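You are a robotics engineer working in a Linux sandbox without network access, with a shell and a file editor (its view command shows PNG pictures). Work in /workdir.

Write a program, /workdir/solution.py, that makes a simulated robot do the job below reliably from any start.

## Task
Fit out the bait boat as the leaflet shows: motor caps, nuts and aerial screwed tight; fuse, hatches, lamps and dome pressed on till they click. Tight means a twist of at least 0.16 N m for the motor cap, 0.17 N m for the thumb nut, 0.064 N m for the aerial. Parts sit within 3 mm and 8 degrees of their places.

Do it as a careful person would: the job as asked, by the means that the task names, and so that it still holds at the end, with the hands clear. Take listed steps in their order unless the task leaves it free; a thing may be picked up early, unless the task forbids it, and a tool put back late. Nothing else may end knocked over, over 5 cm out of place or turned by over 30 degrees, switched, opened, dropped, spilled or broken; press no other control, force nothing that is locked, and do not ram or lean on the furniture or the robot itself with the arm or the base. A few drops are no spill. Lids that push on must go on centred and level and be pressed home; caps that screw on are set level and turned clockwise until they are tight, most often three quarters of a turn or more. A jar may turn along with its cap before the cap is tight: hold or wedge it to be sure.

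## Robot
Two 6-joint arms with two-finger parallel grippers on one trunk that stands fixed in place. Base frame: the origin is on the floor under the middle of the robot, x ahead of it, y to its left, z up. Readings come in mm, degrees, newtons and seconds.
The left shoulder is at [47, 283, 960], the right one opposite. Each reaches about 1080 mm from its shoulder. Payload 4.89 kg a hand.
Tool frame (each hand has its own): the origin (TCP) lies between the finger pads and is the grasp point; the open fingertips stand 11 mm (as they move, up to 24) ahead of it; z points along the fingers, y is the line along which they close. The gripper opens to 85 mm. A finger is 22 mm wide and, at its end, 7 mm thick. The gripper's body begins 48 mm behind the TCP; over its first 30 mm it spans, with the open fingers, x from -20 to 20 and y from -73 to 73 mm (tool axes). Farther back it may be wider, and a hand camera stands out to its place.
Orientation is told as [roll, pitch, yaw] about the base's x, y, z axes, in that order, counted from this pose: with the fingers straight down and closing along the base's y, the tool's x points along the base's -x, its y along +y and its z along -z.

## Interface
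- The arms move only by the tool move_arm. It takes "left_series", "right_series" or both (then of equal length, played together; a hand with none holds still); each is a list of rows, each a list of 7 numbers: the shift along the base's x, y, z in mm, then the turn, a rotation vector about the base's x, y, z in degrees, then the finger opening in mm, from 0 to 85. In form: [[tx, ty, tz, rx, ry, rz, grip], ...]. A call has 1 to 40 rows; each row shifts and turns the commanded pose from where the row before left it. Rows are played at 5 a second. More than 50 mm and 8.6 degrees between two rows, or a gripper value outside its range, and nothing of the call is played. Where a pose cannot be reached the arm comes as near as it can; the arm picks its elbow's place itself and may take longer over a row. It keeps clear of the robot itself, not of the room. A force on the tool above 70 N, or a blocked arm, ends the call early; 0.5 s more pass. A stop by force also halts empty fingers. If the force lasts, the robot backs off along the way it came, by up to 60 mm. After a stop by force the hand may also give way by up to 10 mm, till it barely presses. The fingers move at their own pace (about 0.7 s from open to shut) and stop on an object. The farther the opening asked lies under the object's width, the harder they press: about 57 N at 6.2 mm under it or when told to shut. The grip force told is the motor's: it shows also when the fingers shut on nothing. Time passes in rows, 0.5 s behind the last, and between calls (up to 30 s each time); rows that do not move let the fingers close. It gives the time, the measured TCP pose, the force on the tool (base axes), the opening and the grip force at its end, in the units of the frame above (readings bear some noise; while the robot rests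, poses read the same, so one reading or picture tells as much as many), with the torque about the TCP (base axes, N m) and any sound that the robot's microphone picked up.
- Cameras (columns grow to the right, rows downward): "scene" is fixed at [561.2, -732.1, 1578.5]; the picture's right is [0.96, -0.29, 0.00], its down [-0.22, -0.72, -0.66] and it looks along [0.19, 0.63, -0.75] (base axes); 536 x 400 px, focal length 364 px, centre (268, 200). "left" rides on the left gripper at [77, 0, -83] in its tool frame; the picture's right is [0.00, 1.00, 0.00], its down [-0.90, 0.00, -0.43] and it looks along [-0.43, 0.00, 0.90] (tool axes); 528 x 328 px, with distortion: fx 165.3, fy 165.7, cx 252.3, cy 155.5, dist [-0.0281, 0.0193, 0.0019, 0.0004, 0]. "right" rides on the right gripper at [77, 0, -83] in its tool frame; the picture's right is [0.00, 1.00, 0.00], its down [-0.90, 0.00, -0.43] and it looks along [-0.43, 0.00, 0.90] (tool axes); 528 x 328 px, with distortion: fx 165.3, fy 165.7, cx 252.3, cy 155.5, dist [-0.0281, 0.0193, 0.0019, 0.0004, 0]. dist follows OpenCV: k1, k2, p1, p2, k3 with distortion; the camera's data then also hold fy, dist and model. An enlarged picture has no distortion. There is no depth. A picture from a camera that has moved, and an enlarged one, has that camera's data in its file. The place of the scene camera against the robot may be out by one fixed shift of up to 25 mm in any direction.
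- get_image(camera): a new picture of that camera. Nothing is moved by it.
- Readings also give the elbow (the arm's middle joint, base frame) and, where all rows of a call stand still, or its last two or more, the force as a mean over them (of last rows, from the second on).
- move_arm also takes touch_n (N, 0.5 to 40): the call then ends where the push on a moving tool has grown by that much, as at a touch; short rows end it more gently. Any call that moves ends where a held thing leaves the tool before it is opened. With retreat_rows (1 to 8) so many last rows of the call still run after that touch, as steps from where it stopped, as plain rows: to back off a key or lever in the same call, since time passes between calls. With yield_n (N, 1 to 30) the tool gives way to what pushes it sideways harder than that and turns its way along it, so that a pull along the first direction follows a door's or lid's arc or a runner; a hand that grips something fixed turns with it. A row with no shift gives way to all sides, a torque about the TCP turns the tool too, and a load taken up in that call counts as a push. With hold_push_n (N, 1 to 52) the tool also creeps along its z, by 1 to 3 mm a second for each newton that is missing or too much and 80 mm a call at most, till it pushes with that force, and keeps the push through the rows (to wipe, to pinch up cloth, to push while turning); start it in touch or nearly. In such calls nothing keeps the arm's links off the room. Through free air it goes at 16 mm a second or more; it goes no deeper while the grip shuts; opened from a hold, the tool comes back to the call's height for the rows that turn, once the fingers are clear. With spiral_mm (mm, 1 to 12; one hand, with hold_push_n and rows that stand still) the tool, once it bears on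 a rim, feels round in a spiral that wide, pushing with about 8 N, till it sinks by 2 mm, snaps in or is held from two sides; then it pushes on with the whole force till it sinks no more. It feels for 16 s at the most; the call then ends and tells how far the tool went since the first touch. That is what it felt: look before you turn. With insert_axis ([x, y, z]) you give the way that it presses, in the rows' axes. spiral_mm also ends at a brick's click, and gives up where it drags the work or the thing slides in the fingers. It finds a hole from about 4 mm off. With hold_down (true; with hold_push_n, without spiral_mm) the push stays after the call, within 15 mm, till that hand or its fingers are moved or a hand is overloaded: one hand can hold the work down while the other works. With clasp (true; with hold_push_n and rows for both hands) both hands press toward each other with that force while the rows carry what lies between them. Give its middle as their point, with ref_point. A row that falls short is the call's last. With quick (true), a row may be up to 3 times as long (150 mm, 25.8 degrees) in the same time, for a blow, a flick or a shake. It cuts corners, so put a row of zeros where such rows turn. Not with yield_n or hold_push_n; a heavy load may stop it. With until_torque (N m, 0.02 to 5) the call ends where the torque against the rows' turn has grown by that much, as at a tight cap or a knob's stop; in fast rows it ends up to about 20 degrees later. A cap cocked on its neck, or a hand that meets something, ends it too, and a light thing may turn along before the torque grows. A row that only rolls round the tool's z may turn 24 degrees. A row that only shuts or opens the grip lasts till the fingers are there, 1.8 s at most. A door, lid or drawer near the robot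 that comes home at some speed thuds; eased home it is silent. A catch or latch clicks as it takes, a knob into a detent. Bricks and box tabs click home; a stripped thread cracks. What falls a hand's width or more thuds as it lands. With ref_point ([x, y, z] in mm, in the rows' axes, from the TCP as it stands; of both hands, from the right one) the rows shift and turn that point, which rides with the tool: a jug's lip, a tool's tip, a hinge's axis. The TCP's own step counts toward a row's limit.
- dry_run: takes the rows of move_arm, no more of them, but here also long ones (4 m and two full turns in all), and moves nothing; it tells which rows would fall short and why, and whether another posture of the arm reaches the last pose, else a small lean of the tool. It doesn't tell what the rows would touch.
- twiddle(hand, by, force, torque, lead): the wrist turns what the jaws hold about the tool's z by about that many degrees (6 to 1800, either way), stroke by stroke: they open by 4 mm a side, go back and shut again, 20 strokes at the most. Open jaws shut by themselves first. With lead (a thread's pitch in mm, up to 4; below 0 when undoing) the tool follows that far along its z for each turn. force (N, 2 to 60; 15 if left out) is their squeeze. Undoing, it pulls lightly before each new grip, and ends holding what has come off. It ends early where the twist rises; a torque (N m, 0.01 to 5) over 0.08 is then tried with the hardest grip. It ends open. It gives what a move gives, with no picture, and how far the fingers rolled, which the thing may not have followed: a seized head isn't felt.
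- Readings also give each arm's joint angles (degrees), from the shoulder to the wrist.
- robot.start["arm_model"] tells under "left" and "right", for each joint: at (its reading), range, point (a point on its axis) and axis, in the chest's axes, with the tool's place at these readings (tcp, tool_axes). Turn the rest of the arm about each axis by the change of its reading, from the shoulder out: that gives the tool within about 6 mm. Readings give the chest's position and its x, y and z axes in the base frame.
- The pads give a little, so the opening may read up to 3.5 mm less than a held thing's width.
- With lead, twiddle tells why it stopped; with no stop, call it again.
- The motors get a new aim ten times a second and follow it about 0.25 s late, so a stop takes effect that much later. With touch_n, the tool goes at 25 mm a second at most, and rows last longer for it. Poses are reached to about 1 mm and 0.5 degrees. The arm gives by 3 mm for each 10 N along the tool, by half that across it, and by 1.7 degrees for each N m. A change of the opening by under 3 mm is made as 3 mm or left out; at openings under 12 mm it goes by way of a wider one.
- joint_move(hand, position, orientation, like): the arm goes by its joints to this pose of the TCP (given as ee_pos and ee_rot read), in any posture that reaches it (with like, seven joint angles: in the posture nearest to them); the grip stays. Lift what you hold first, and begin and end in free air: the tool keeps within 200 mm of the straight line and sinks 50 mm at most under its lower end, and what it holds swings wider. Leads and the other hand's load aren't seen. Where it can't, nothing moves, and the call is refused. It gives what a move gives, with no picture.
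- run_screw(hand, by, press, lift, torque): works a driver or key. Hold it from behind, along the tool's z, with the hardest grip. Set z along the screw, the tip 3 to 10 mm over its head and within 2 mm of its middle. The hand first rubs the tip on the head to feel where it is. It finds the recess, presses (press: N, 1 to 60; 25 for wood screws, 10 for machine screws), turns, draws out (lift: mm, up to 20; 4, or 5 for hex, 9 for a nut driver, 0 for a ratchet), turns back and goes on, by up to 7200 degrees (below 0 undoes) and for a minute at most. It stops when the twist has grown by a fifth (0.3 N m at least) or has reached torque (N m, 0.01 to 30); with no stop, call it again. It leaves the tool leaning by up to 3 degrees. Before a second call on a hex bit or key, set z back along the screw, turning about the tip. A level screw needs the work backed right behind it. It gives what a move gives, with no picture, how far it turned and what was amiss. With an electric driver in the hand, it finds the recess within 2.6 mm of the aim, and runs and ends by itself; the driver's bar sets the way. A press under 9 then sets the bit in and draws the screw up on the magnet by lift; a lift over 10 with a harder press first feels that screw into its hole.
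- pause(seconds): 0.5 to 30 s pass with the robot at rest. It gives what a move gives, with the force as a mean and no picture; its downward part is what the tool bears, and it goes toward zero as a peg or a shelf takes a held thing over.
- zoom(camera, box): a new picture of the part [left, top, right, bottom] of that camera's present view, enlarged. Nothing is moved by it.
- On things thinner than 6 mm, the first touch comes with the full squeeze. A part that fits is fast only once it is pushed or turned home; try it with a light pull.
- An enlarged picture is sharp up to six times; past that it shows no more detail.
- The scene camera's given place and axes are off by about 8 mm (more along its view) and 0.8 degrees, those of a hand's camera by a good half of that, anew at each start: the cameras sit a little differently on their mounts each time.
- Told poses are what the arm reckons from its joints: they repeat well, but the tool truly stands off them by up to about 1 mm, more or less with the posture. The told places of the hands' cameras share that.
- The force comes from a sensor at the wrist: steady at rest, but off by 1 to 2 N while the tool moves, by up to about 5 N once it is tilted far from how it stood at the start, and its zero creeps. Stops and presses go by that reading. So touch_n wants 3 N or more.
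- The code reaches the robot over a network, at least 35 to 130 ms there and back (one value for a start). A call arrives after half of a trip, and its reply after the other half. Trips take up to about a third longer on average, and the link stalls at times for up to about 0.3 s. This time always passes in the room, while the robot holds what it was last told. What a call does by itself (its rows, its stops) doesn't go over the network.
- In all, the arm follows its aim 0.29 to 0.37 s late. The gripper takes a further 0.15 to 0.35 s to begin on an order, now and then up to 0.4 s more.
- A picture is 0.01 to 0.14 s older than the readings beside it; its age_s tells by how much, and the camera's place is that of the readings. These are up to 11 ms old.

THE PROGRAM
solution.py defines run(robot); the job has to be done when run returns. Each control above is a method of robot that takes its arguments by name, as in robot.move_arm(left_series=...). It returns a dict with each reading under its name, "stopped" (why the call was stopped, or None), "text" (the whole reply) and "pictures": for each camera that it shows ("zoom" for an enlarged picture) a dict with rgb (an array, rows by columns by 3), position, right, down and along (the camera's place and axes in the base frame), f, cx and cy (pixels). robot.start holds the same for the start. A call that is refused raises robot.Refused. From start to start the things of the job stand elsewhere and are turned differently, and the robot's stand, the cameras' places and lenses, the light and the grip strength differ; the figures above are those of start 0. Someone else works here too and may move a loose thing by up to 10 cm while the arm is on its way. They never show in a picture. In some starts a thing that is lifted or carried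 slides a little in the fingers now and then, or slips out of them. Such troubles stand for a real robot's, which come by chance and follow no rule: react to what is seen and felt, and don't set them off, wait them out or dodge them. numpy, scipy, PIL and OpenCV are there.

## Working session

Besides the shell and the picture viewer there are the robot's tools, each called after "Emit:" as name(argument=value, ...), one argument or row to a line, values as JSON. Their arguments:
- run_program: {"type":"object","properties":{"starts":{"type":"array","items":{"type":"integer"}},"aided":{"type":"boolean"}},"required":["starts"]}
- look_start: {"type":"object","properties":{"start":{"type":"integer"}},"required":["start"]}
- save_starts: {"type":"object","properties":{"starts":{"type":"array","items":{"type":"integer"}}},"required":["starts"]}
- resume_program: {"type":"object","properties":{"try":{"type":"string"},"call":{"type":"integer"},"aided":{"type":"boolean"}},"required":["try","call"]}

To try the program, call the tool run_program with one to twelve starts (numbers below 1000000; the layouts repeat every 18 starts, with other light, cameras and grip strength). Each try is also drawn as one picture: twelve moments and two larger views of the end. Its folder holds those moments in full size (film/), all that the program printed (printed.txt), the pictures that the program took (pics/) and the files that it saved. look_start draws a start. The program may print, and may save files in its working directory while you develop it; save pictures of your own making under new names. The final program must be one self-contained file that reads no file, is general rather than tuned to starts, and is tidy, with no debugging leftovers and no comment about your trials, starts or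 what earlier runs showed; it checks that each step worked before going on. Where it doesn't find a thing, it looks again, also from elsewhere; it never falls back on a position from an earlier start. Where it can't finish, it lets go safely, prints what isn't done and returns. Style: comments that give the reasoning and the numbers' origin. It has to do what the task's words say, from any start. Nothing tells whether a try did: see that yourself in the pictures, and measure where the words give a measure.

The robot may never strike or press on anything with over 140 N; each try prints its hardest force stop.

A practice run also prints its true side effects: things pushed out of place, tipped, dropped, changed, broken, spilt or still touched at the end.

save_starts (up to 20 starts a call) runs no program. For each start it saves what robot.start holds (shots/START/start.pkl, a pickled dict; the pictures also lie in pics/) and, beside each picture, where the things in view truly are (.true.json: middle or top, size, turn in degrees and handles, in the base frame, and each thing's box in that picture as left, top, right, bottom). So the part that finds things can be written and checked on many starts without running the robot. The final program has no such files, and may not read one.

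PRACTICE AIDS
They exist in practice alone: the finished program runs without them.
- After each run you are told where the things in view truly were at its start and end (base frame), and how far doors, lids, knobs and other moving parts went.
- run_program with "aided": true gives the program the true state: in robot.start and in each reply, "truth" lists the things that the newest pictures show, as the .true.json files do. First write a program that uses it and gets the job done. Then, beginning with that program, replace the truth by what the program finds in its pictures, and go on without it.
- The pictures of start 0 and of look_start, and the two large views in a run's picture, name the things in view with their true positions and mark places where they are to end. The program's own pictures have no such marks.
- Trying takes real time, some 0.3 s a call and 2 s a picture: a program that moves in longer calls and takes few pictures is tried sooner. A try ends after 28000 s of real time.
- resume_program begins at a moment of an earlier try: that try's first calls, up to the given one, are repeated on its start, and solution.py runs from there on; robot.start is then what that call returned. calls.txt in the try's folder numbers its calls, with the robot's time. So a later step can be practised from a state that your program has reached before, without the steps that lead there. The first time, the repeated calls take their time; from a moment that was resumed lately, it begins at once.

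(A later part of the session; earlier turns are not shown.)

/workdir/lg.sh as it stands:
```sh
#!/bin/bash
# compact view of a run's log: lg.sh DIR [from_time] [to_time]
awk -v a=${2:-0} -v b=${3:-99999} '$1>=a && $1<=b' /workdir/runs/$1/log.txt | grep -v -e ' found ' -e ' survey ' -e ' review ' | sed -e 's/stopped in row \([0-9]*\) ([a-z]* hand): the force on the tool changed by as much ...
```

```bash
cd /workdir; cat src/a_geom.py src/c_things.py
```

```text
import collections
import contextlib
import functools
import itertools

import cv2
import numpy as np
from scipy.spatial import ConvexHull
from scipy.spatial.transform import Rotation

# ----------------------------------------------------------------------------------------------
# Poses and arm geometry.  A pose is a 4 x 4 matrix; lengths are mm, angles degrees.
# ----------------------------------------------------------------------------------------------
UP = np.array([0.0, 0.0, 1.0])
SIDE = {"left": 1, "right": -1}
PARK = np.array([420.0, 480.0, 1120.0])  # where the left hand waits; mirrored for the right


def pose(at=(0, 0, 0), turn=(0, 0, 0)):
    """The pose with this origin and this rotation vector."""
    T = np.eye(4)
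    T[:3, :3] = cv2.Rodrigues(np.radians(np.asarray(turn, float)))[0]
    T[:3, 3] = at
    return T


def rx(a):
    return pose(turn=(a, 0, 0))


def ry(a):
    return pose(turn=(0, a, 0))


def rz(a):
    return pose(turn=(0, 0, a))


def inv(T):
    out = np.eye(4)
    out[:3, :3] = T[:3, :3].T
    out[:3, 3] = -T[:3, :3].T @ T[:3, 3]
    return out


def apply(T, points):
    return np.asarray(points, float) @ T[:3, :3].T + T[:3, 3]


def carried(poses, points):
    """The points at each of the poses: (poses, points, 3)."""
    return points @ poses[:, :3, :3].transpose(0, 2, 1) + poses[:, None, :3, 3]


def first(items):
    return items[0]


def shifted(T, by):
    return pose(by) @ T


def unit(v):
    return np.asarray(v, float) / np.linalg.norm(v)


def turn_between(A, B):
    """The rotation vector, in base axes, that takes A's axes to B's."""
    return np.degrees(Rotation.from_matrix(B[:3, :3] @ A[:3, :3].T).as_rotvec())


def lean(axis):
    """How far a unit vector is off the vertical."""
    return np.degrees(np.arccos(np.clip(axis[2], -1, 1)))


def heading(v):
    return np.degrees(np.arctan2(v[1], v[0]))


FINGERS_DOWN = ry(180)  # the tool's axes at roll = pitch = yaw = 0


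def fingertip(opening):
    """How far the fingertips stand ahead of the TCP: they swing on links 57 mm long."""
    return np.sqrt(57 ** 2 - (opening / 2 - 5.6) ** 2) - 32.0


class Posture:
    """Where an arm's joints are for tool poses (n, 4, 4), with the elbow up.

    The lengths are those of the arm model: a vertical first axis at (60, +-420, 960), links of
    425 and 392.2, then offsets of 133.3 sideways, 99.7 across the wrist and 242 to the TCP.
    """

    def __init__(self, hand, tools):
        side = SIDE[hand]
        foot = np.array([60, 420 * side, 960])
        along = tools[:, :3, 2]
        wrist = tools[:, :3, 3] - 242 * along - foot
        radius = np.maximum(np.hypot(wrist[:, 0], wrist[:, 1]), 134)
        swing = np.arctan2(wrist[:, 1], wrist[:, 0]) + side * np.arcsin(133.3 / radius)
        self.outward = np.c_[np.cos(swing), np.sin(swing), 0 * swing]
        sideways = np.cross(UP, self.outward)
        across = np.cross(along, sideways)
        bend = np.maximum(np.linalg.norm(across, axis=1), 1e-6)
        across = across / bend[:, None]
        forearm_end = wrist - 99.7 * across + side * 133.3 * sideways
        stretch = np.linalg.norm(forearm_end, axis=1)
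        self.spare = 425 + 392.2 - stretch
        x = tools[:, :3, 0]
        self.roll = np.degrees(np.arctan2(-(x * np.cross(across, along)).sum(1), -(x * across).sum(1)))
        self.joints = foot + np.stack([wrist, wrist - 99.7 * across, forearm_end - side * 66 * sideways,
                                       forearm_end, forearm_end - 90 * self.outward], 1)
        x, y, _ = (foot + wrist).T
        apart = np.hypot(np.maximum(x - PARK[0], 0), np.maximum(side * y + PARK[1], 0))
        # Not folded against the trunk, not near the wrist's singular pose, not at the roll's stop (175),
        # and clear of the waiting arm, which the robot keeps 130 mm from the wrist.
        self.easy = (stretch > 250) & (x > 230) & (bend > 0.4) & (np.abs(self.roll) < 170) & (apart > 180)

    def reaches(self, spare=3.0):
        return self.easy & (self.spare >= spare)


def blend(hand, A, B, steps):
    """Poses from A to B: the TCP goes straight and the wrist rolls evenly, never past its stop."""
    t = np.arange(1, steps + 1)[:, None] / steps
    z = A[:3, 2] * (1 - t) + B[:3, 2] * t
    z /= np.linalg.norm(z, axis=1)[:, None]
    y = np.cross(z, [-1, 0, 0])
    y /= np.linalg.norm(y, axis=1)[:, None]
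    poses = np.tile(np.eye(4), (steps, 1, 1))
    poses[:, :3] = np.stack([np.cross(y, z), y, z, A[:3, 3] * (1 - t) + B[:3, 3] * t], 2)
    first, last = Posture(hand, np.array([A, B])).roll
    missing = first + (last - first) * t[:, 0] - Posture(hand, poses).roll
    return poses @ np.array([rz(-a) for a in missing])


def drawn_in(hand, poses, spare=4.0):
    """The poses, each shifted level toward the shoulder as far as the arm's length demands."""
    poses = poses.copy()
    for _ in range(4):
        posture = Posture(hand, poses)
        poses[:, :3, 3] -= posture.outward * np.maximum(spare - posture.spare, 0)[:, None]
    return poses


# ----------------------------------------------------------------------------------------------
# The kit.  Sizes were measured by laying these outlines over close pictures.  A part's frame has
# z up when it is fitted; the hull's lies on the deck over the hopper well, x to the bow, y to port.
# ----------------------------------------------------------------------------------------------
UPRIGHT, ON_END, ON_SIDE, UPSIDE_DOWN = np.eye(4), ry(90), rx(90), rx(180)
ANY_FACE = (UPRIGHT, ON_SIDE, ON_END, UPSIDE_DOWN)
ANY_END = (UPRIGHT, ON_END, UPSIDE_DOWN)


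class Kind:
    """A kind of thing.

    rests:   the ways in which it can lie on a level top, the way it is laid out first
    pinches: (axis, middle, size) of each box whose faces across that axis the pads can take
    floor:   the lowest level, in its frame, that the pads may reach when it is fitted
    clicks, tight: whether it is pressed on, or the twist (N m) to which it is screwed
    proud:   how far over its home it rests before that; lead: its thread's pitch
    """

    def __init__(self, name, colour, solids, count=1, rests=(UPRIGHT,), pinches=(), floor=0.0,
                 is_round=False, clicks=False, tight=None, proud=0.0, lead=0.0):
        self.name, self.colour, self.solids, self.count = name, colour, solids, count
        self.rests, self.pinches, self.floor = rests, pinches, floor
        self.is_round, self.clicks, self.tight, self.proud, self.lead = is_round, clicks, tight, proud, lead
        self.points = np.vstack([solid.points for solid in solids])
        self.size = np.ptp(self.points, axis=0)
        self.middle = self.points.min(0) + self.size / 2
        self.top = np.array([self.size[0] / 2 if solids[0].hollow else 0, 0, self.points[:, 2].max()])  # to press on
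        self.skin = skin(solids, max(6.0, self.size.max() / 25))
        self.spins = np.array([rz(a) for a in range(0, 360, 15 if is_round else 180)])  # all look alike

    def resting(self, rest, at, level, turn=0.0):
        """Its pose when it lies in that way on that level, with its middle over the point at."""
        T = rz(turn) @ rest
        return shifted(T, [*(at[:2] - apply(T, self.middle)[:2]), level - apply(T, self.points)[:, 2].min()])

    def turns(self, rest):
        """The turns about the vertical that look different when it lies in that way."""
        upright = abs(rest[2, 2]) > 0.9
        if upright and self.is_round:
            return [0]
        step = np.clip(700 / self.size.max(), 4, 18)  # its ends move by 6 mm
        return np.arange(0, 180 if upright else 360, step)


class Thing:
    def __init__(self, kind, where):
        self.kind, self.pose = kind, where
        self.seat = None  # its pose on the hull, once it is there
        self.fast = False  # whether it has clicked there, or is screwed tight
        self.turned = 0.0  # how far it has been screwed since it was set on

    @property
    def middle(self):
        return apply(self.pose, self.kind.middle)


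def flats(size, axes):
    return [("xyz".index(axis), (0, 0, size[2] / 2), size) for axis in axes]


def waist(diameter, low, high):
    """A cylinder touches the pads along a line; a strip of 6 mm stands for it."""
    return [(1, (0, 0, (low + high) / 2), (6, diameter, high - low))]


def ring(outer, inner, z, colour, ground, at=(0, 0)):
    return [lathe([(outer, z)], colour, at), lathe([(inner, z + 0.01)], ground, at)]


def lid(length, width, height, colour, rounding):
    """A rounded box with the crease round its top, which is easily taken for the outline if left out."""
    inset = 0.29 * rounding
    return [block(length, width, 0, height, colour, rounding=rounding),
            block(length - 2 * inset, width - 2 * inset, height - inset, height - inset, colour)]


def moved(T, solid):
    return Solid(apply(T, solid.points), solid.colour, solid.outline)


def lamp(colour):
    solids = [lathe([(10.75, 0), (10.75, 10.8)], "black"),
              lathe([(10.6, 10.8), (10.6, 22.2), (9.1, 26.3), (5.6, 27.8)], colour)]
    return Kind(colour + " lamp", colour, solids, 1, (ON_END, UPRIGHT), waist(21.3, 0, 22), 2.5,
                is_round=True, clicks=True, proud=1.5)


def handle_end(side):
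    return [block(56, 24, 0, 8, "black", at=(86 * side, 0)), lathe([(3.6, 8.01)], None, (102 * side, 0)),
            lathe([(4.7, 8), (4.7, 53)], "black", (65 * side, 0)),
            Solid([(side * (x + dx), y, z + dz) for x, z in ((65, 52), (40, 66)) for y in (-4, 4)
                   for dx, dz in ((3, 3.6), (-3, -3.6))], "black", outline=False)]


MOTOR = Kind("motor", "yellow",
             [lathe([(14, 0), (14, 14)]), lathe([(14, 14), (14, 40)], "yellow"),
              lathe([(14, 40), (14, 49)], outline=False), lathe([(14, 49), (14, 54), (13, 55)], "black"),
              lathe([(4, 55.1)], "brass")],
             2, ANY_END, waist(28, 0, 54), 43, is_round=True)
CAP = Kind("motor cap", "black",
           [lathe([(21.8, 0), (22.6, 3), (22.6, 25.5), (21.2, 29)], "black"), lathe([(21.1, 29.01)], "black")],
           2, ANY_END, waist(45.3, 0, 27), 8, is_round=True, tight=0.16, proud=4, lead=2.5)
BATTERY = Kind("battery", "blue", [block(85, 34, 0, 52, "blue", rounding=2.8), block(60, 18, 52.1, 52.1, "white")],
               2, ANY_FACE, flats((85, 34, 52), "yz"), 39)
HATCH = Kind("battery hatch", "black", lid(106.2, 54.3, 25, "black", 2.4),
             2, ANY_FACE, flats((106, 54, 25), "yz"), 5, clicks=True, proud=1.3)
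FUSE = Kind("fuse", "orange", [block(9, 29, 0, 19.5, "orange", rounding=0.7),
                               *(block(2, 8, -11.8, 0, at=(0, y)) for y in (-6.8, 6.8))],
            1, (ON_END, ON_SIDE, UPSIDE_DOWN), flats((9, 29, 19.5), "xy"), 4, clicks=True, proud=3.2)
RECEIVER = Kind("receiver", "grey", [block(26, 34, 0, 32, "grey", rounding=1)],
                1, ANY_FACE, flats((26, 34, 32), "xyz"), 19)
BOW_HATCH = Kind("bow hatch", "olive", lid(72.1, 56, 26, "olive", 2.3),
                 1, ANY_FACE, flats((72, 56, 26), "xyz"), 5, clicks=True, proud=2)
HOPPER = Kind("hopper", "grey",
              [Solid([*block(96, 51.4, 50, 56, rounding=2).points, *block(92, 47, 0, 6, rounding=2).points],
                     "grey", hollow=True), block(92, 49, 56.1, 56.1)],
              1, ANY_FACE, flats((96, 51.4, 56), "yz"), 38)
HANDLE = Kind("handle", "black", [*handle_end(1), *handle_end(-1),
                                  moved(pose((0, 0, 66), (0, 90, 0)), lathe([(9, -40), (9, 40)], "black"))],
              1, (UPRIGHT, rx(87)), [(1, (0, 0, 66), (80, 18, 6))], 54)
NUT = Kind("thumb nut", "brass", [lathe([(12.2, 0), (12.2, 11)], "brass"), lathe([(3.4, 11.01)])],
           2, (UPRIGHT, ON_END), waist(24.4, 0, 11), 2.5, is_round=True, tight=0.17, proud=5.7, lead=1)
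LAMPS = {colour: lamp(colour) for colour in ("white", "green", "red")}
AERIAL = Kind("aerial", "black",
              [lathe([(8.5, 0), (8.5, 12)], "brass"), lathe([(9, 12), (9, 25), (3.9, 29)], "black"),
               lathe([(3.9, 29), (3.9, 112)], "black"), lathe([(4.3, 112), (4.3, 121)], "black")],
              1, (UPRIGHT, ry(92.5)), waist(7.8, 30, 112), 50, is_round=True, tight=0.064, proud=3, lead=1)
DOME = Kind("dome", "cream", [lathe([(19.1, 0), (19.1, 8.3), (18.5, 13), (14.2, 18.5), (8, 20.5)], "cream")],
            1, ANY_END, waist(37.6, 0, 8.3), 1.5, is_round=True, clicks=True, proud=2.5)
BLOCK = Kind("block", "pine", [block(90, 50, 0, 16, "pine", rounding=0.5)])
# Large things first: once found, they can't be taken for smaller ones of the same colour.
KIT = [HANDLE, HATCH, HOPPER, BATTERY, BLOCK, AERIAL, BOW_HATCH, CAP, DOME, MOTOR, RECEIVER, FUSE,
       *LAMPS.values(), NUT]

DECK_HEIGHT = 92.0
DECK_EDGE = [(x, y * side) for side in (1, -1) for x, y in
             [(-190, 95), (-187, 102), (-180, 105), (125, 105), (175, 85.7), (215, 51.8), (241, 7)]]
LAMP_POSTS = {"white": (-168, 0), "green": (100, -74), "red": (100, 74)}


def hull_body():
    body = [(x * wide, y * wide ** 2, z) for x, y in DECK_EDGE for wide, z in ((1, -0.1), (1.006, -40), (0.95, -85))]
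    shaft = lathe([(13.4, 0), (13.4, 21)], outline=False)
    return [Solid(body, "olive", outline=False), Solid([(x, y, 0) for x, y in DECK_EDGE], "olive"),
            *(moved(pose((-185, y, -58), (0, -90, 0)), shaft) for y in (-50, 50))]


def deck_fittings():
    solids = [block(98, 54, 0.01, 0.01), block(27.5, 35.6, 0.01, 0.01, at=(152.1, 0)),  # wells: hopper, receiver
              block(65, 49, 0, 3.9, at=(165, 0), hollow=True),  # the bow hatch's coaming
              lathe([(8.9, 0), (8.9, 6.8), (8, 7.8)], "black", (-165, -74)),  # posts: dome, aerial
              lathe([(2.8, 0), (2.8, 8.6), (2, 9.6)], "brass", (-168, 74))]
    for colour, at in LAMP_POSTS.items():
        solids += ring(14.6, 11.3, 0.01, colour, "olive", at) + [lathe([(6, 0), (6, 8.2), (4.8, 9.7)], None, at)]
    for side in (1, -1):
        solids += [lathe([(10.65, 0), (10.65, 11), (10, 12)], "black", (102 * side, 0)),  # the handle's boss and stud
                   lathe([(2.9, 12), (2.9, 30.5), (1.9, 32)], None, (102 * side, 0)),
                   lathe([(18.55, 0), (18.55, 8.1), (17.5, 9.1)], "black", (-110, 66 * side)),  # a motor's neck
                   block(99, 47, 0, 3.8, "black", (0, 73 * side)),  # a battery's coaming
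                   block(4.4, 32, 0.01, 0.01, "orange", (184 + 3.9 * side, 0))]  # the fuse's holder
    return solids


DECK_FITTINGS = deck_fittings()
HULL = Kind("hull", "olive", hull_body() + DECK_FITTINGS)
# The leaflet is an A3 sheet on a stand that leans back by 30 degrees; its origin is under its front edge.
LEAFLET = Kind("leaflet", "white",
               [Solid([(x, y, z) for y in (-212, 212) for x, z in ((0, 0), (151, 262))], "white"),
                Solid([(x, y, z) for y in (-214, 214) for x, z in ((1, 0), (152, 262), (240, 0))], outline=False)])

# The leaflet's steps in their order: each part and where its origin ends, in the hull's frame.
STEPS = [(MOTOR, (-110, 66, -30.5)), (MOTOR, (-110, -66, -30.5)), (CAP, (-110, 66, 0.3)), (CAP, (-110, -66, 0.3)),
         (BATTERY, (0, 73, -32)), (BATTERY, (0, -73, -32)), (HATCH, (0, 73, 0)), (HATCH, (0, -73, 0)),
         (FUSE, (184, 0, 1.5)), (RECEIVER, (152.1, 0, -12)), (BOW_HATCH, (165, 0, 0)), (HOPPER, (0, 0, -34)),
         (HANDLE, (0, 0, 12)), (NUT, (-102, 0, 19.7)), (NUT, (102, 0, 19.7)),
         *((LAMPS[colour], (*at, 0)) for colour, at in LAMP_POSTS.items()),
         (AERIAL, (-168, 74, 0)), (DOME, (-165, -74, 0))]


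# ----------------------------------------------------------------------------------------------
# The gripper, in the tool's frame.
# ----------------------------------------------------------------------------------------------
CAMERA_IN_TOOL = pose((77, 0, -84)) @ ry(-25.45) @ rz(90)  # as told; the true mount is measured


@functools.lru_cache(None)
def fingers_as_seen(opening):
    """The pads as they look, a little shorter and rounder than they feel, and what is behind them."""
    tip, inner, r = fingertip(opening) - 1.65, opening / 2, 4.86
    edge = [(s * (10.94 - r + r * np.cos(a)), tip - r + r * np.sin(a))
            for s in (-1, 1) for a in np.radians([0, 22, 45, 68, 90])] + [(-10.94, tip - 37.4), (10.94, tip - 37.4)]
    solids = []
    for s in (-1, 1):
        solids += [Solid([(x, s * (inner + y), z) for x, z in edge for y in (0, 6.6)]),
                   Solid([(10.95, s * (inner + y), tip - z) for y in (1.5, 6.6) for z in (r, 37.4)]),
                   block(18, 7, tip - 42, tip - 5, at=(0, s * (inner + 10)), outline=False)]
    return solids + links(opening)


def links(opening):
    """The knuckles and the links from them to the palm."""
    tip, inner = fingertip(opening), opening / 2
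    inside = [(13, -77), (6, -70), (inner + 3, tip - 42), (inner + 15, tip - 42)]
    outside = [(inner + 10, tip - 41), (inner + 32, tip - 41), (inner + 32, tip - 55), (69, -64), (69, -90), (30, -90)]
    return [Solid([(x, s * y, z) for x in (-half, half) for y, z in shape], outline=False)
            for s in (-1, 1) for half, shape in ((19.5, inside), (14.5, outside))]


@functools.lru_cache(None)
def hand_points(opening):
    """Points on the fingers, close together, and on the rest of the hand, for finding what it would meet."""
    tip, inner = fingertip(opening), opening / 2
    fingers = [solid for s in (-1, 1) for solid in (block(22, 7, tip - 38, tip, at=(0, s * (inner + 3.5))),
                                                    block(18, 7, tip - 42, tip - 5, at=(0, s * (inner + 10))))]
    rest = [block(40, 70, -95, -63), lathe([(38, -92), (40, -170)], sides=16),
            block(35, 26, -116, -83, at=(81.5, 0)), block(40, 26, -130, -110, at=(50, 0)),  # camera and bracket
            block(22, 26, -120, -83, at=(-44, 0))]
    close, coarse = skin(fingers + links(opening), 7), skin(rest + links(opening), 11)
    return close[close[:, 2] > tip - 52], coarse[coarse[:, 2] < tip - 56]
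```

```bash
cd /workdir; sed -n 112,256p src/g_work.py
```

```text
    def survey(self):
        for self.hand in reversed(self.hands.values()):
            self.hand.rise(max(self.lowest + 40 - self.hand.aim[2, 3], 0))
            if self.hand.name != "left":
                self.travel(self.hand.park)
        self.find_hull()
        bench, views = self.bench, []
        for name in sorted(SIDE, key=lambda name: name != self.hand.name):
            hand = self.use(name)
            own = self.views(BENCH_VIEWS[:1])
            pads = hand.picture(AT_PADS)
            own += self.views(HULL_VIEWS + BENCH_VIEWS[1:])
            self.calibrate(own, pads)
            views += own
        guess = guess_leaflet(views, bench.hull.pose, bench.level)
        bench.things.append(Thing(LEAFLET, bench.settle(views, LEAFLET, guess, (10, 10, 0, 0, 0, 3), method=fit)[0]))
        self.lowest = bench.level + 90
        bench.search(views, fallen=False)
        self.look_for(KIT, bench.hull.pose[:3, 3], fallen=False)

    def look_for(self, kinds, near, fallen, turn=0):
        """Look from place to place, the nearest first, till none of these kinds is missing."""
        bench = self.bench
        hull = bench.hull.pose[:3, 3] * (1, 1, 0) + bench.level * UP
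        spots = [hull + (x, y, 0) for x in (-170, 170) for y in (-470, -160, 160, 470)]
        spots.sort(key=lambda spot: np.linalg.norm(spot - near) + 400 * (spot[1] * SIDE[self.hand.name] < 0))
        for spot in ([near * (1, 1, 0) + bench.level * UP] if fallen else []) + spots:
            if not any(bench.missing(kind) for kind in kinds):
                return
            note("looking for", [kind.name for kind in kinds if bench.missing(kind)], "at", spot)  #D
            if abs(spot[1]) > 250:
                self.use("left" if spot[1] > 0 else "right")
            view = self.view(spot, 330, turn + (0 if spot[0] < hull[0] else 180), 8)
            if view:
                bench.review(view)
                bench.search([view], fallen)
        self.sought = [kind for kind in self.sought if not bench.missing(kind)]

    def look_at(self, thing, tool):
        """Open the hand over the tool pose, or near there where the camera has a free view from above."""
        hand, relief = self.hand, Relief(self.bench)
        hand.asked = 85

        def choices():
            yield shifted(tool, 65 * UP)
            for turn in (0, 60, -60, 120, -120, 180):
                yield viewpoint(hand.name, thing.middle, 190, heading(-tool[:3, 0]) + turn, 15)

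        best = (np.inf, hand.aim)
        for look in choices():
            if look is not None and Posture(hand.name, look[None]).reaches(0)[0]:
                look = self.raised(look, relief)
                eye = (look @ CAMERA_IN_TOOL)[:3, 3]
                flaw = 1 - self.bench.unhidden(eye, thing) + (lean(unit(eye - thing.middle)) > 42)
                best = min(best, (flaw, look), key=first)
                if flaw < 0.1:
                    break
        self.travel(best[1])
        return hand.picture(hand.box_round(apply(thing.pose, thing.kind.points), 45))

    def locate_hull(self, views):
        if not self.bench.locate_hull(views):
            raise Trouble("the hull isn't where it was seen")


# ----------------------------------------------------------------------------------------------
# Fitting the parts.
# ----------------------------------------------------------------------------------------------
TIPPING = 130  # a hard push ahead of this X is too far beyond the front chock, and lifts the stern
STERN = (-137, 0, 0)  # bare deck between the aft stud and the white lamp's post


class Fitter(Lookout):
    dropped = False  # whether the present step's part has fallen

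    def fit_part(self, kind, at):
        """One step of the leaflet.  After any trouble it goes on from what is seen then."""
        seat, thing = pose(at), None
        self.bench.shunned, self.dropped = [], False
        for _ in range(12):
            try:
                if thing is None or thing.seat is None:
                    thing, move = self.choose(kind, seat)
                    if not self.pick(thing, move, seat):
                        thing.seat, thing.fast = seat, kind.clicks
                    elif move.to_seat:
                        self.place(thing, inv(self.bench.hull.pose) @ move.target)
                    else:
                        self.set_down(move.target)
                        continue
                return self.fasten(thing)
            except Trouble as trouble:
                print(f"{kind.name}: {trouble}")
                note("TROUBLE", kind.name, trouble)  #D
                self.bench.shunned.append((self.hand.name, self.goal))
                self.recover(seat)
        raise Impasse(f"the {kind.name} could not be fitted")

    def choose(self, kind, seat):
        bench = self.bench
        for turn in (0, 60, -60):
            if not bench.loose(kind):
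                self.look_for([kind], bench.hull.pose[:3, 3], True, turn)
        if not bench.loose(kind):
            raise Impasse(f"the {kind.name} is nowhere to be seen")
        # One that was set on this seat, but badly, is in the way of any other.
        things = [thing for thing in bench.loose(kind) if self.is_at(thing, seat, 40)] or bench.loose(kind)
        moves = [(thing, Planner(bench, thing, seat).best(self.hand.name)) for thing in things]
        moves = [(thing, move) for thing, move in moves if move]
        if not moves:
            view = self.view(things[0].middle, 260, 75 * len(bench.shunned), 8)
            if view:
                bench.review(view, things[0])
            raise Trouble("no grip reaches it")
        thing, move = min(moves, key=lambda pair: pair[1].cost + (pair[1].hand != self.hand.name))
        note("MOVE", kind.name, move.hand, "cost", round(move.cost, 1), "to seat" if move.to_seat else "to bench",  #D
             "lean", round(lean(-move.pick[:3, 2])), round(lean(-(move.target @ move.bite.tool)[:3, 2])), thing.middle)  #D
        return thing, move

    def is_at(self, thing, seat, within):
        return np.linalg.norm(apply(self.bench.hull.pose @ seat, thing.kind.middle) - thing.middle) < within

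    def recover(self, seat):
        """Get the fingers free and clear, and find again whatever is lost."""
        hand, bench, thing = self.hand, self.bench, self.carried
        try:
            if hand.load:
                self.set_down(thing.pose)
        except Trouble:
            if hand.load:
                raise
        near, fell, self.carried = hand.pose[:3, 3], self.carried is not None, None
        if fell:
            bench.forget(thing, hand.pose @ hand.held)
            self.dropped = True
        hand.grip(hand.opening + 6)
        if near[2] < bench.level + 260:
            hand.rise(50)
        if not bench.hull_seen:
            view = self.find_hull()
            bench.locate_hull([view], (10, 10, 1, 0.3, 0.3, 3))
            bench.review(view)
        home = shifted(bench.hull.pose @ seat, thing.kind.proud * UP) if fell else None
        if fell and np.linalg.norm(near[:2] - home[:2, 3]) < 60:  # it may have fallen onto its seat
            views = [view for yaw in (-90, 0) if (view := self.view(home[:3, 3], 240, yaw * SIDE[hand.name], 15))]
```

```bash
cd /workdir; cat src/d_find.py
```

```text
# ----------------------------------------------------------------------------------------------
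# Finding things by colour and silhouette.
# ----------------------------------------------------------------------------------------------
# Light and colour cast differ, so colours are told against the bench's wood in the same picture:
# the logarithms of brightness, of red over green and of blue over green, each with its spread.
COLOURS = {
    "wood": [((0, 0, 0), (0.16, 0.035, 0.05)), ((-0.45, 0, 0), (0.3, 0.04, 0.06))],  # lit, shaded
    "olive": [((-0.3, -0.2, -0.07), (0.35, 0.045, 0.1))],
    "black": [((-0.8, -0.16, 0.2), (0.42, 0.06, 0.09))],
    "grey": [((-0.05, -0.15, 0.24), (0.33, 0.05, 0.06))],
    "white": [((0.62, -0.17, 0.23), (0.2, 0.035, 0.05))],
    "cream": [((0.47, -0.11, 0.1), (0.22, 0.035, 0.05))],
    "pine": [((0.38, -0.02, 0), (0.14, 0.035, 0.05))],
    "brass": [((-0.4, 0.1, -0.55), (0.4, 0.07, 0.17)), ((0.4, 0.03, -0.35), (0.25, 0.08, 0.2))],  # dull, in glare
    "yellow": [((-0.4, 0.04, -0.87), (0.33, 0.06, 0.28))],
    "orange": [((-0.13, 0.46, -0.7), (0.25, 0.1, 0.25)), ((0.45, 0.2, -0.05), (0.25, 0.1, 0.15))],
    "red": [((-0.4, 0.95, 0.12), (0.3, 0.27, 0.12))],
    "green": [((-0.4, -1.05, -0.5), (0.3, 0.28, 0.16))],
    "blue": [((-0.4, -0.48, 0.76), (0.37, 0.14, 0.13))],
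}
COLOUR_NAMES = list(COLOURS)


def colour_values(rgb):
    r, g, b = np.moveaxis(np.log(rgb + 10), -1, 0)  # the 10 tames the grain of dark pixels
    return np.stack([(r + g + b) / 3, r - g, b - g], -1)


def wood_colour(rgb):
    """The colour values of the brown pixels, or None if they are too few to be the bench."""
    red, green, blue = np.moveaxis(rgb, -1, 0)
    brown = (red > 1.08 * green) & (red > 1.4 * blue) & (red < 2.4 * blue)
    return np.median(colour_values(rgb[brown]), 0) if brown.mean() > 0.2 else None


def paint(view, solids, T, canvas, values, corner=(0, 0)):
    """Fill the solids' silhouettes with these values, the higher over the lower."""
    in_camera = inv(view.camera) @ T
    for i in np.argsort([apply(T, solid.points)[:, 2].max() for solid in solids], kind="stable"):
        seen = before_camera(apply(in_camera, solids[i].points))
        if len(seen) > 2:
            shape = cv2.convexHull(np.round((view.pixels(seen) - corner) * 8).astype(np.int32))
            cv2.fillConvexPoly(canvas, shape, values[i], shift=3)


class Plan(View):
    """A picture redrawn as if its camera looked straight down, with cell mm to a pixel at a level.

    For each colour it holds evidence from -1 to 1, which is 0 where the picture shows nothing.
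    """

    def __init__(self, view, middle, reach, level, cell):
        steps = np.arange(-reach, reach, cell)
        x, y = np.meshgrid(middle[0] + steps, middle[1] - steps)
        seen = apply(inv(view.camera), np.stack([x, y, np.full_like(x, level)], -1))
        pixels = view.pixels(seen).astype(np.float32)
        blur = 0.4 * cell * view.f / np.linalg.norm(view.eye - [*middle[:2], level])
        rgb = cv2.remap(cv2.GaussianBlur(view.rgb, (0, 0), blur), pixels, None, cv2.INTER_LINEAR)
        centre = np.array([view.eye[0] - x[0, 0], y[0, 0] - view.eye[1]]) / cell
        super().__init__(rgb, pose(view.eye) @ rx(180), (view.eye[2] - level) / cell, centre)
        self.cell = cell
        free = np.ones(view.rgb.shape[:2], np.float32)
        for solids, in_camera in view.in_the_way:
            paint(view, solids, view.camera @ in_camera, free, [0] * len(solids))
        self.known = cv2.remap(free, pixels, None, cv2.INTER_NEAREST) * (seen[..., 2] > 20)
        values = colour_values(rgb) - view.wood
        likely = np.array([sum(np.exp(-0.5 * (((values - mean) / spread) ** 2).sum(-1)) for mean, spread in shades)
                           for shades in COLOURS.values()])
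        rival = np.array([likely[1:].max(0)] + [likely[0]] * (len(likely) - 1))  # wood against all, all against wood
        self.colours = (2 * likely / (likely + rival + 0.02) - 1).astype(np.float32)

    def blank(self, solids, T):
        """Take what these solids cover as explained."""
        paint(self, solids, T, self.known, [0] * len(solids))

    def evidence(self, colour, window=np.s_[:, :]):
        return self.colours[COLOUR_NAMES.index(colour)][window] * self.known[window]

    def shows(self, kind, T):
        """The share of the thing at T that lies in the picture, with nothing known in the way."""
        pixels = self.project(apply(T, kind.skin))
        column, row = np.clip(pixels, 0, self.size - 1).astype(int).T
        return float(np.mean(self.known[row, column] * self.inside(pixels)))

    def guesses(self, kind, rests, level, ground):
        """The best pose of the kind, with its score, at each of the largest patches of its colour."""
        blur = np.median(kind.size) / 4 / self.cell
        patches = cv2.GaussianBlur(np.maximum(self.evidence(kind.colour), 0), (0, 0), blur)
        # The floor beside the bench is grey and the grass green: a patch counts only with ground near it.
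        on_ground = cv2.erode((self.evidence(ground) > 0).astype(np.uint8), np.ones((3, 3)))
        patches *= cv2.distanceTransform(1 - on_ground, cv2.DIST_L2, 3) * self.cell < 12 + np.median(kind.size) / 2
        found = []
        for _ in range(2 * kind.count + 4):
            row, column = np.unravel_index(patches.argmax(), patches.shape)
            if patches[row, column] < 0.06:
                break
            cv2.circle(patches, (int(column), int(row)), int(0.5 * kind.size.max() / self.cell + 2 * blur), 0, -1)
            at = self.on_level((column, row), level + kind.size.min() / 2)
            found += [max((self.match(kind, kind.resting(rest, at, level, turn), ground, 8 + 0.45 * kind.size.max())
                           for turn in kind.turns(rest)), key=first) for rest in rests]
        return found

    def match(self, kind, T, ground, slack=0):
        """How well (1 at best) the thing shows at T, shifted by up to slack mm; and the best pose.

        Its silhouette should have its colours and not the ground's, and a halo round it the ground's.
        """
        pixels = np.clip(self.project(apply(T, kind.points)), -self.size, 2 * self.size)
        corner = np.floor(pixels.min(0)).astype(int) - 5
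        width, height = np.ceil(pixels.max(0)).astype(int) + 6 - corner
        n = int(slack / self.cell)
        low, high = corner - n, corner + [width, height] + n
        (x0, y0), (x1, y1) = np.clip(low, 0, self.size), np.clip(high, 0, self.size)
        labels = np.zeros((height, width), np.uint8)
        names = list(dict.fromkeys(solid.colour for solid in kind.solids))
        paint(self, kind.solids, T, labels, [1 + names.index(solid.colour) for solid in kind.solids], corner)
        if x1 <= x0 or y1 <= y0 or not labels.any():
            return 0.0, T
        body = (labels > 0).astype(np.float32)
        halo = cv2.dilate(body, np.ones((7, 7))) - cv2.dilate(body, np.ones((3, 3)))
        coloured = {name: (labels == k + 1).astype(np.float32) for k, name in enumerate(names) if name}
        area = sum(part.sum() for part in coloured.values()) + 1e-6
        weights = {name: 0.4 * part / area for name, part in coloured.items()}
        weights[ground] = weights.get(ground, 0) + 0.35 * halo / (halo.sum() + 1e-6) - 0.25 * body / body.sum()
        score = 0
        for name, weight in weights.items():
            seen = np.zeros((high - low)[::-1], np.float32)
            seen[y0 - low[1]:y1 - low[1], x0 - low[0]:x1 - low[0]] = self.evidence(name, np.s_[y0:y1, x0:x1])
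            score = score + cv2.matchTemplate(seen, weight.astype(np.float32), cv2.TM_CCORR)
        row, column = np.unravel_index(score.argmax(), score.shape)
        scale = (self.eye[2] - apply(T, kind.middle)[2]) / self.f
        return float(score.max()), shifted(T, [scale * (column - n), scale * (n - row), 0])


def support(plans, kind, T, ground):
    """The thing's score at T over all the plans that show some of it."""
    showing = [(plan, share) for plan in plans if (share := plan.shows(kind, T)) > 0.3]
    return sum(plan.match(kind, T, ground, 3)[0] for plan, _ in showing) / max(1, sum(share for _, share in showing))


def guess_hull(view, middle, level):
    """The hull's rough pose, with its score."""
    plan = Plan(view, middle, 550, level, 5)
    return max((plan.match(HULL, pose((*middle[:2], level), (0, 0, turn)), "wood", 300)
                for turn in range(0, 360, 5)), key=first)


def guess_leaflet(views, hull, level):
    """The pose behind the hull at which the sheet is bright in the views, and the bench round it is not."""
    across, up = (g.ravel() for g in np.meshgrid(np.linspace(-200, 200, 11), (12, 60, 150, 250)))
    sheet = apply(ry(30), np.c_[0 * up, across, up])
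    beside = apply(ry(30), [(0, y, z) for y in (-227, 227) for z in (15, 40, 70, 100, 150, 200)])
    points = np.vstack([sheet, beside, [(-15, y, 0) for y in np.linspace(-200, 200, 22)]])
    signs = np.where(np.arange(len(points)) < len(sheet), 1, -1)
    poses = np.array([pose((hull[0, 3] + x, hull[1, 3] + y, level), (0, 0, turn))
                      for x in range(130, 480, 10) for y in range(-300, 301, 15) for turn in range(-30, 31, 3)])
    spots = carried(poses, points)
    score = 0
    for view in views:
        values = colour_values(view.rgb) - view.wood
        paper = ((values[..., 0] > 0.2) & (values[..., 2] > 0.12)).astype(np.float32)
        paper = cv2.morphologyEx(paper, cv2.MORPH_CLOSE, np.ones((15, 15))) * 2 - 1
        pixels = view.project(spots)
        column, row = np.moveaxis(np.clip(pixels, 0, view.size - 1).astype(int), -1, 0)
        score = score + (paper[row, column] * view.inside(pixels)) @ signs
    return poses[score.argmax()]


def nudged(T, about, x):
    """T, turned about a point by the rotation vector x[3:] and shifted by x[:3], in base axes."""
    return pose(about + x[:3], x[3:]) @ pose(-about) @ T


class Bench:
    """What is known to lie on the bench and on the hull."""

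    def __init__(self, hull):
        self.hull = Thing(HULL, hull)
        self.hull_seen = True
        self.things = [self.hull]
        self.level = hull[2, 3] - DECK_HEIGHT
        self.extent = np.zeros((0, 2))  # points on which things have stood
        self.last_up = {}  # for each kind that was lost: which way was up in its own frame
        self.shunned = []  # (hand, tool pose) where the present step has gone wrong

    def loose(self, kind):
        return [thing for thing in self.things if thing.kind is kind and thing.seat is None]

    def missing(self, kind):
        return kind.count - sum(thing.kind is kind for thing in self.things)

    def forget(self, thing, last_pose=None):
        self.things.remove(thing)
        self.last_up[thing.kind] = (thing.pose if last_pose is None else last_pose)[2, :3]

    def move_hull(self, T):
        self.hull.pose = T
        for thing in self.things:
            if thing.seat is not None:
                thing.pose = T @ thing.seat

    def settle(self, views, kind, T, spread, itself=None, method=seek):
        """Lay the kind's outline on the views' edges.  Returns its pose and the share that lies on them."""
        middle = apply(T, kind.middle)
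        near = [thing for thing in self.things if thing is not itself
                and np.linalg.norm(thing.middle - middle) < 80 + (thing.kind.size.max() + kind.size.max()) / 2]
        views = [view for view in views if view.inside(view.project(apply(T, kind.skin))).any()]
        screens = [view.in_the_way + [(thing.kind.solids, inv(view.camera) @ thing.pose) for thing in near]
                   for view in views]
        x, share = method(lambda x: [(view, kind.solids, inv(view.camera) @ nudged(T, middle, x), hiding)
                                     for view, hiding in zip(views, screens)], spread)
        return nudged(T, middle, x), share

    def locate_hull(self, views, spread=(4, 4, 1, 0.3, 0.3, 1.5)):
        """The hull lies loose in its chocks, so it is measured anew before each use, with what is fast on it."""
        hull = pose((*self.hull.pose[:2, 3], self.level + DECK_HEIGHT), (0, 0, heading(self.hull.pose[:3, 0])))
        aboard = [thing for thing in self.things if thing.seat is not None]

        def scene(x):
            items = []
            for view in views:
                T = inv(view.camera) @ hull @ pose(x[:3], x[3:])
                screens = [*view.in_the_way, (HULL.solids, T), *((thing.kind.solids, T @ thing.seat) for thing in aboard)]
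                items += [(view, HULL.solids, T, screens)]
                items += [(view, thing.kind.solids, T @ thing.seat, screens) for thing in aboard if thing.fast]
            return items

        x, share = seek(scene, spread)
        note("hull", (hull @ pose(x[:3], x[3:]))[:3, 3], x, round(share, 2))  #D
        self.hull_seen = share > 0.55
        if self.hull_seen:
            self.move_hull(hull @ pose(x[:3], x[3:]))
        return self.hull_seen

    def review(self, view, wanted=None):
        """Correct the places of the loose things that the view shows well, and forget those that are gone."""
        plan = self.plans([view], self.level, but=self.things)[0]
        for thing in [thing for thing in self.things if thing.kind in KIT and thing.seat is None]:
            kind = thing.kind
            if thing is not wanted and self.unhidden(view.eye, thing) * plan.shows(kind, thing.pose) < 0.85:
                continue
            spread = (4, 4, 0, 0, 0, 0 if kind.is_round and abs(thing.pose[2, 2]) > 0.9 else 5)
            T, share = self.settle([view], kind, thing.pose, spread, thing)
            if share < 0.8:  # shifted along itself, a long thing still fits with its sides; its colour tells
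                guess = plan.match(kind, thing.pose, "wood", 25)[1]
                T, share = max((T, share), self.settle([view], kind, guess, spread, thing), key=lambda found: found[1])
            score = support([plan], kind, T, "wood")
            note("review", kind.name, (T - thing.pose)[:2, 3], round(share, 2), round(score, 2), thing is wanted)  #D
            if share > (0.55 if thing is wanted else 0.7):
                thing.pose = T
            elif thing is wanted or score < 0.1:
                self.forget(thing)

    def unhidden(self, eye, thing):
        """The share of the thing's upper half that no other thing hides from the eye."""
        points = apply(thing.pose, thing.kind.skin)
        points = points[points[:, 2] >= thing.middle[2] + (0 if thing.seat is None else 0.3 * thing.kind.size[2])][::3]
        hidden = np.zeros(len(points), bool)
        for other in self.things:
            for solid in other.kind.solids if other is not thing else ():
                hidden |= solid.hides(apply(inv(other.pose), eye), apply(inv(other.pose), points))
        return 1 - hidden.mean()

    def plans(self, views, level, but=()):
        plans = [Plan(view, view.on_level(view.size / 2, level), 1.2 * (view.eye[2] - level), level + 12,
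                      np.clip((view.eye[2] - level) / 165, 1.2, 2.5)) for view in views]
        for plan, thing in itertools.product(plans, self.things):
            if thing not in but:
                plan.blank(thing.kind.solids, thing.pose)
        return plans

    def find(self, views, plans, kind, rests, level, ground):
        """Add as many of the kind as are missing and show in the views."""
        guesses = sorted((guess for plan in plans for guess in plan.guesses(kind, rests, level, ground)),
                         key=first, reverse=True)
        tried = []
        for score, T in guesses[:8 * kind.count + 4 * len(rests)]:
            if score > 0.15 and not any(np.abs(T - other)[:3, 3].max() < 5 and T[2, :3] @ other[2, :3] > 0.9
                                        for other, _ in tried):
                tried.append(self.settle(views, kind, T, (4, 4, 0, 0, 0, 8), method=fit))
        # Most parts have the same outline upside down; they are likelier to lie as they last did.
        up = self.last_up.get(kind, kind.rests[0][2, :3])
        while self.missing(kind) > 0:
            rated = [(support(plans, kind, T, ground) * share ** 2 * (0.75 + 0.25 * T[2, :3] @ up), share, T)
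                     for T, share in tried if share > 0.6]
            if not rated or max(rated, key=first)[0] < 0.1:
                break
            note("found", kind.name, sorted((round(a, 2), round(b, 2)) for a, b, _ in rated)[::-1][:3])  #D
            thing = Thing(kind, max(rated, key=first)[2])
            self.things.append(thing)
            tried = [(T, share) for T, share in tried if np.linalg.norm(apply(T, kind.middle) - thing.middle) > 20]
            for plan in plans:
                plan.blank(kind.solids, thing.pose)

    def find_aerial_on_block(self, views):
        """It stands 25 mm from the middle of the block, toward either end."""
        for stand in self.loose(BLOCK):
            T, share = max((self.settle(views, AERIAL, stand.pose @ pose((x, 0, 16)), (3, 3, 0, 0, 0, 0))
                            for x in (-25, 25)), key=lambda found: found[1])
            note("aerial on block", round(share, 2))  #D
            if share > 0.55:
                self.things.append(Thing(AERIAL, T))

    def search(self, views, fallen):
        """Look through the views for all that is missing; what has fallen may lie any way, or on the deck."""
        plans = self.plans(views, self.level)
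        for kind in KIT:
            if kind is AERIAL and self.missing(kind):
                self.find_aerial_on_block(views)
            if self.missing(kind):
                self.find(views, plans, kind, kind.rests if fallen else kind.rests[:1], self.level, "wood")
        if fallen and any(map(self.missing, KIT)):
            deck = self.hull.pose[2, 3]
            plans = self.plans(views, deck, but=[self.hull])
            for plan in plans:
                plan.blank(DECK_FITTINGS, self.hull.pose)
            for kind in filter(self.missing, KIT):
                self.find(views, plans, kind, kind.rests, deck, "olive")
        points = np.vstack([apply(thing.pose, thing.kind.points) for thing in self.things])
        self.extent = np.vstack([self.extent, points[points[:, 2] < self.level + 10, :2]])
```

```bash
cd /workdir; ls runs | tail -12; for s in 14 15 16 17; do echo == $s; grep -n -i "hardest\|stops so far" runs/016_start$s/log.txt | awk -F'hardest' '{print substr($1,1,60) " ... hardest" substr($2,1,120)}' | awk '{k=$0; sub(/.*hardest/,"",k); if (k!=p) print; p=k}' | head; done; cat devhooks.py; cat dev.py
```

```text
014_start6
014_start7
014_start8
015_start1
015_start2
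015_start3
015_start4
016_start14
016_start15
016_start16
016_start17
mock_0
== 14
== 15
== 16
== 17
484:1471.6 stroke 165 8.4 [-1.58 -0.06 -0.55] [-0.1  0.  -0. ... hardest press of base, trunk or arm so far: 75 N', 'stops so far: 3']
490:1515.4 stroke 1074 8.4 [ 0.29  0.13 -0.35] [0.1 0.  1.9] ... hardest press of base, trunk or arm so far: 75 N', 'stops so far: 3', 'stopped in row 6 (left hand): the torque grew by the amo
491:1530.8 twiddle [841.7 142.2 907.8] [-0.1 -1.1  0.2] [0.1 ... hardest press of base, trunk or arm so far: 75 N', 'stops so far: 3', 'fingers rolled: 0.0', 'strokes: 2', 'stopped: the twist 
import pickle as _pickle, time as _time
np.set_printoptions(precision=2, suppress=True, linewidth=250)
_clock = [0.0, 0]
def dev_clock(reply):
    _clock[0] = reply.get("time", _clock[0])
def note(*a):
    with open("log.txt", "a") as f:
        print(f"{_clock[0]:6.1f}", *a, file=f)
def keep(hand, view):
    _clock[1] += 1
    png = cv2.imencode(".png", view.rgb.astype(np.uint8)[..., ::-1])[1].tobytes()
    bench = _fitter[0].bench if _fitter else None
    _pickle.dump(dict(png=png, f=view.f, centre=view.centre, told=view.told, tool=view.tool, opening=view.opening, wood=view.wood,
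                      hand=hand.name, mount=hand.mount, load=hand.load and hand.load.name, held=hand.held, truth=hand.truth,
                      level=bench.level, extent=bench.extent, things=[(t.kind.name, t.pose, t.seat, t is _fitter[0].carried) for t in bench.things]),
                 open(f"v{_clock[1]:03d}.pkl", "wb"))
    note(f"   [v{_clock[1]:03d}]")
_fitter = []
def dev_steps(robot, steps):
    import inspect
    _fitter.append(inspect.currentframe().f_back.f_locals["fitter"])
    key = round(robot.start["left_ee_pos"][0], 1)
    note("key", key)
    pick = SUBSETS.get(key, SUBSETS.get(None))
    return steps if pick is None else [steps[k] for k in pick]

import pickle,glob,sys,os
from PIL import Image
def note(*a): print(*a)
for _f in sorted(glob.glob('/workdir/src/*.py')): exec(compile(open(_f).read(),_f,'exec'))
np.set_printoptions(precision=2,suppress=True,linewidth=170)
def load(f,corr=np.eye(4)):
    d=pickle.load(open(f,'rb')); p=d['pic']
    told=pose(p['position']); told[:3,:3]=Rotation.from_matrix(np.array([p['right'],p['down'],p['along']]).T).as_matrix()
    v=View(p['rgb'].astype(np.float32),told@corr,p['f'],np.array([p['cx'],p['cy']])-.5); v.told=told; v.name=f; v.hand=d['hand'] if 'hand' in d else 'left'; v.rec=d
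    v.wood=wood_colour(v.rgb); v.in_the_way=[(fingers_as_seen(85),inv(CAMERA_IN_TOOL@corr))]
    return v
def draw(items,scale=2,img=None,col=(255,0,255)):
    view=items[0][0]
    im=cv2.resize(view.rgb.astype(np.uint8),None,fx=scale,fy=scale,interpolation=cv2.INTER_CUBIC) if img is None else img
    for view,solids,T,screens in items:
        P,N=outline(view,solids,T,screens,spacing=5/scale*1.5)
        for u in (view.pixels(apply(T,P))+.5)*scale-.5:
            x,y=int(round(u[0])),int(round(u[1])); im[y:y+1+(scale>1),x:x+1+(scale>1)]=col
    return im
def sheet(ims,out,cols=2):
    h=max(i.shape[0] for i in ims);w=max(i.shape[1] for i in ims)
    M=np.zeros((h*((len(ims)+cols-1)//cols),w*cols,3),np.uint8)
    for k,i in enumerate(ims): M[k//cols*h:k//cols*h+i.shape[0],k%cols*w:k%cols*w+i.shape[1]]=i
    Image.fromarray(M).save(out)

def outline_idx(view,solids,T,screens=(),spacing=4.):
    L=[outline(view,[s],T,[(solids,T),*screens],spacing) for s in solids]
    P,N,o=np.vstack([l[0] for l in L]),np.vstack([l[1] for l in L]),np.concatenate([np.full(len(l[0]),i) for i,l in enumerate(L)])
    # express each point as a blend of two vertices of its solid
    idx=[]
    for i in np.unique(o):
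        s=solids[i]; uv=view.pixels(apply(T,s.points)); ring=cv2.convexHull(uv.astype(np.float32),returnPoints=False)[:,0]
        A=s.points[ring];B=s.points[np.roll(ring,-1)];D=B-A
        q=P[o==i][:,None]-A; t=np.clip((q*D).sum(2)/np.maximum((D*D).sum(1),1e-12),0,1)
        k=np.linalg.norm(q-t[...,None]*D,axis=2).argmin(1)
        idx.append((i,ring[k],np.roll(ring,-1)[k],t[np.arange(len(k)),k][:,None]))
    return P,N,o,idx
def fit_shape(make,d0,scene,x0,spread,reaches=(6,4,3,2,2),dspread=3.):
    """make(d)->dict of solids lists; scene(x,models)->items with (view,key,T,screens)"""
    keys=list(d0); d=np.array([d0[k] for k in keys],float); dd0=d.copy(); x=np.array(x0,float); x0=x.copy(); spread=np.array(spread,float)
    for reach in reaches:
        M=make(dict(zip(keys,d))); Ms=[make(dict(zip(keys,d+0.01*e))) for e in np.eye(len(d))]
        base=scene(x,M); nud=[scene(x+.01*e,M) for e in np.eye(len(x))]
        J=[];G=[];W=[]
        for i,(v,key,T,scr) in enumerate(base):
            P,N,o,idx=outline_idx(v,M[key],T,scr)
            if len(P)==0: continue
            px=v.pixels(apply(T,P)); g,w=nearest_edges(v,px,N,reach)
            cols=[]
            for m in Ms:
                Q=np.vstack([m[key][j].points[a]*(1-t)+m[key][j].points[b]*t for j,a,b,t in idx])
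                cols.append(((v.pixels(apply(T,Q))-px)*N).sum(1)/.01)
            for n in nud: cols.append(((v.pixels(apply(n[i][2],P))-px)*N).sum(1)/.01)
            J.append(np.array(cols).T);G.append(g);W.append(w)
        J,G,W=map(np.concatenate,(J,G,W)); sp=np.r_[np.full(len(d),dspread),spread]; st=np.zeros(len(sp))
        for width in np.geomspace(1.2*reach,max(.3*reach,.8),6):
            w=W/(1+((G-J@st)/width)**2)**2/4
            A=(J.T*w)@J+np.diag(sp**-2.); st=np.linalg.solve(A,(J.T*w)@G-(np.r_[d-dd0,x-x0])/sp**2)
        d+=st[:len(d)];x+=st[len(d):]; sg=np.sqrt(np.diag(np.linalg.inv(A)))
    print('share',np.mean(W*(np.abs(G-J@st)<1.5)),'med',np.median(np.abs(G-J@st)))
    print(', '.join(f'{k}={a:.2f}({s:.2f})' for k,a,s in zip(keys,d,sg)))
    return dict(zip(keys,d)),x
KINDS={k.name:k for k in KIT+[HULL,LEAFLET]}
def rec(run,n):
    d=pickle.load(open(f'/workdir/runs/{run}/v{n:03d}.pkl','rb'))
    rgb=cv2.imdecode(np.frombuffer(d['png'],np.uint8),1)[...,::-1].astype(np.float32)
    v=View(np.ascontiguousarray(rgb),d['told']@d['mount'],d['f'],d['centre']); v.told,v.tool,v.opening,v.wood,v.d=d['told'],d['tool'],d['opening'],d['wood'],d
    tool=inv(v.camera)@v.tool; v.in_the_way=[(fingers_as_seen(v.opening),tool)]
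    if d['load']: v.in_the_way.append((KINDS[d['load']].solids,tool@d['held']))
    B=Bench(d['things'][0][1]); B.level=d['level']; B.extent=d['extent']; v.carried=None
    for name,T,seat,c in d['things'][1:]:
        t=Thing(KINDS[name],T); t.seat=seat; B.things.append(t)
        if c: v.carried=t
    v.bench=B
    return v
def overlay(v,scale=1):
    S=v.in_the_way+[(t.kind.solids,inv(v.camera)@t.pose) for t in v.bench.things if t is not v.carried and t.kind is not LEAFLET]
    return draw([(v,s,T,S) for s,T in S if s is not v.in_the_way[0][0]],scale)
def gamma(v,g=.7):
    v.rgb=(255*(v.rgb/255)**g).astype(np.float32); return v
```

```bash
cd /workdir; W=260 ./lg.sh runs/016_start17 1230 1480 | cut -c1-260; cat runs/016_start17/printed.txt; ls runs/016_start17 | head -20; ls runs/016_start17/film
```

```text
hopper: the fingers have no room there
white lamp: it isn't where it was seen
red lamp: the fingers met something on their way down
red lamp: the fingers met something on their way down
red lamp: the fingers met something on their way down
red lamp: the fingers met something on their way down
calls.txt
film
film.png
log.txt
pics
printed.txt
solution.py
v001.pkl
v002.pkl
v003.pkl
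v004.pkl
v005.pkl
v006.pkl
v007.pkl
v008.pkl
v009.pkl
v010.pkl
v011.pkl
v012.pkl
v013.pkl
00_0s.png
01_44s.png
02_115s.png
03_173s.png
04_247s.png
05_357s.png
06_552s.png
07_762s.png
08_1001s.png
09_1170s.png
10_1375s.png
11_1579s.pngawk: fatal: cannot open file `/workdir/runs/runs/016_start17/log.txt' for reading: No such file or directory
```

```bash
cd /workdir; head -5 runs/016_start17/calls.txt; awk '$0 ~ /stop|block|force/' runs/016_start17/calls.txt | tail -30 | cut -c1-250
```

```text
1 1.7 s move_arm
2 4.3 s move_arm
3 5.3 s move_arm
4 8.8 s move_arm
5 8.9 s zoom
```

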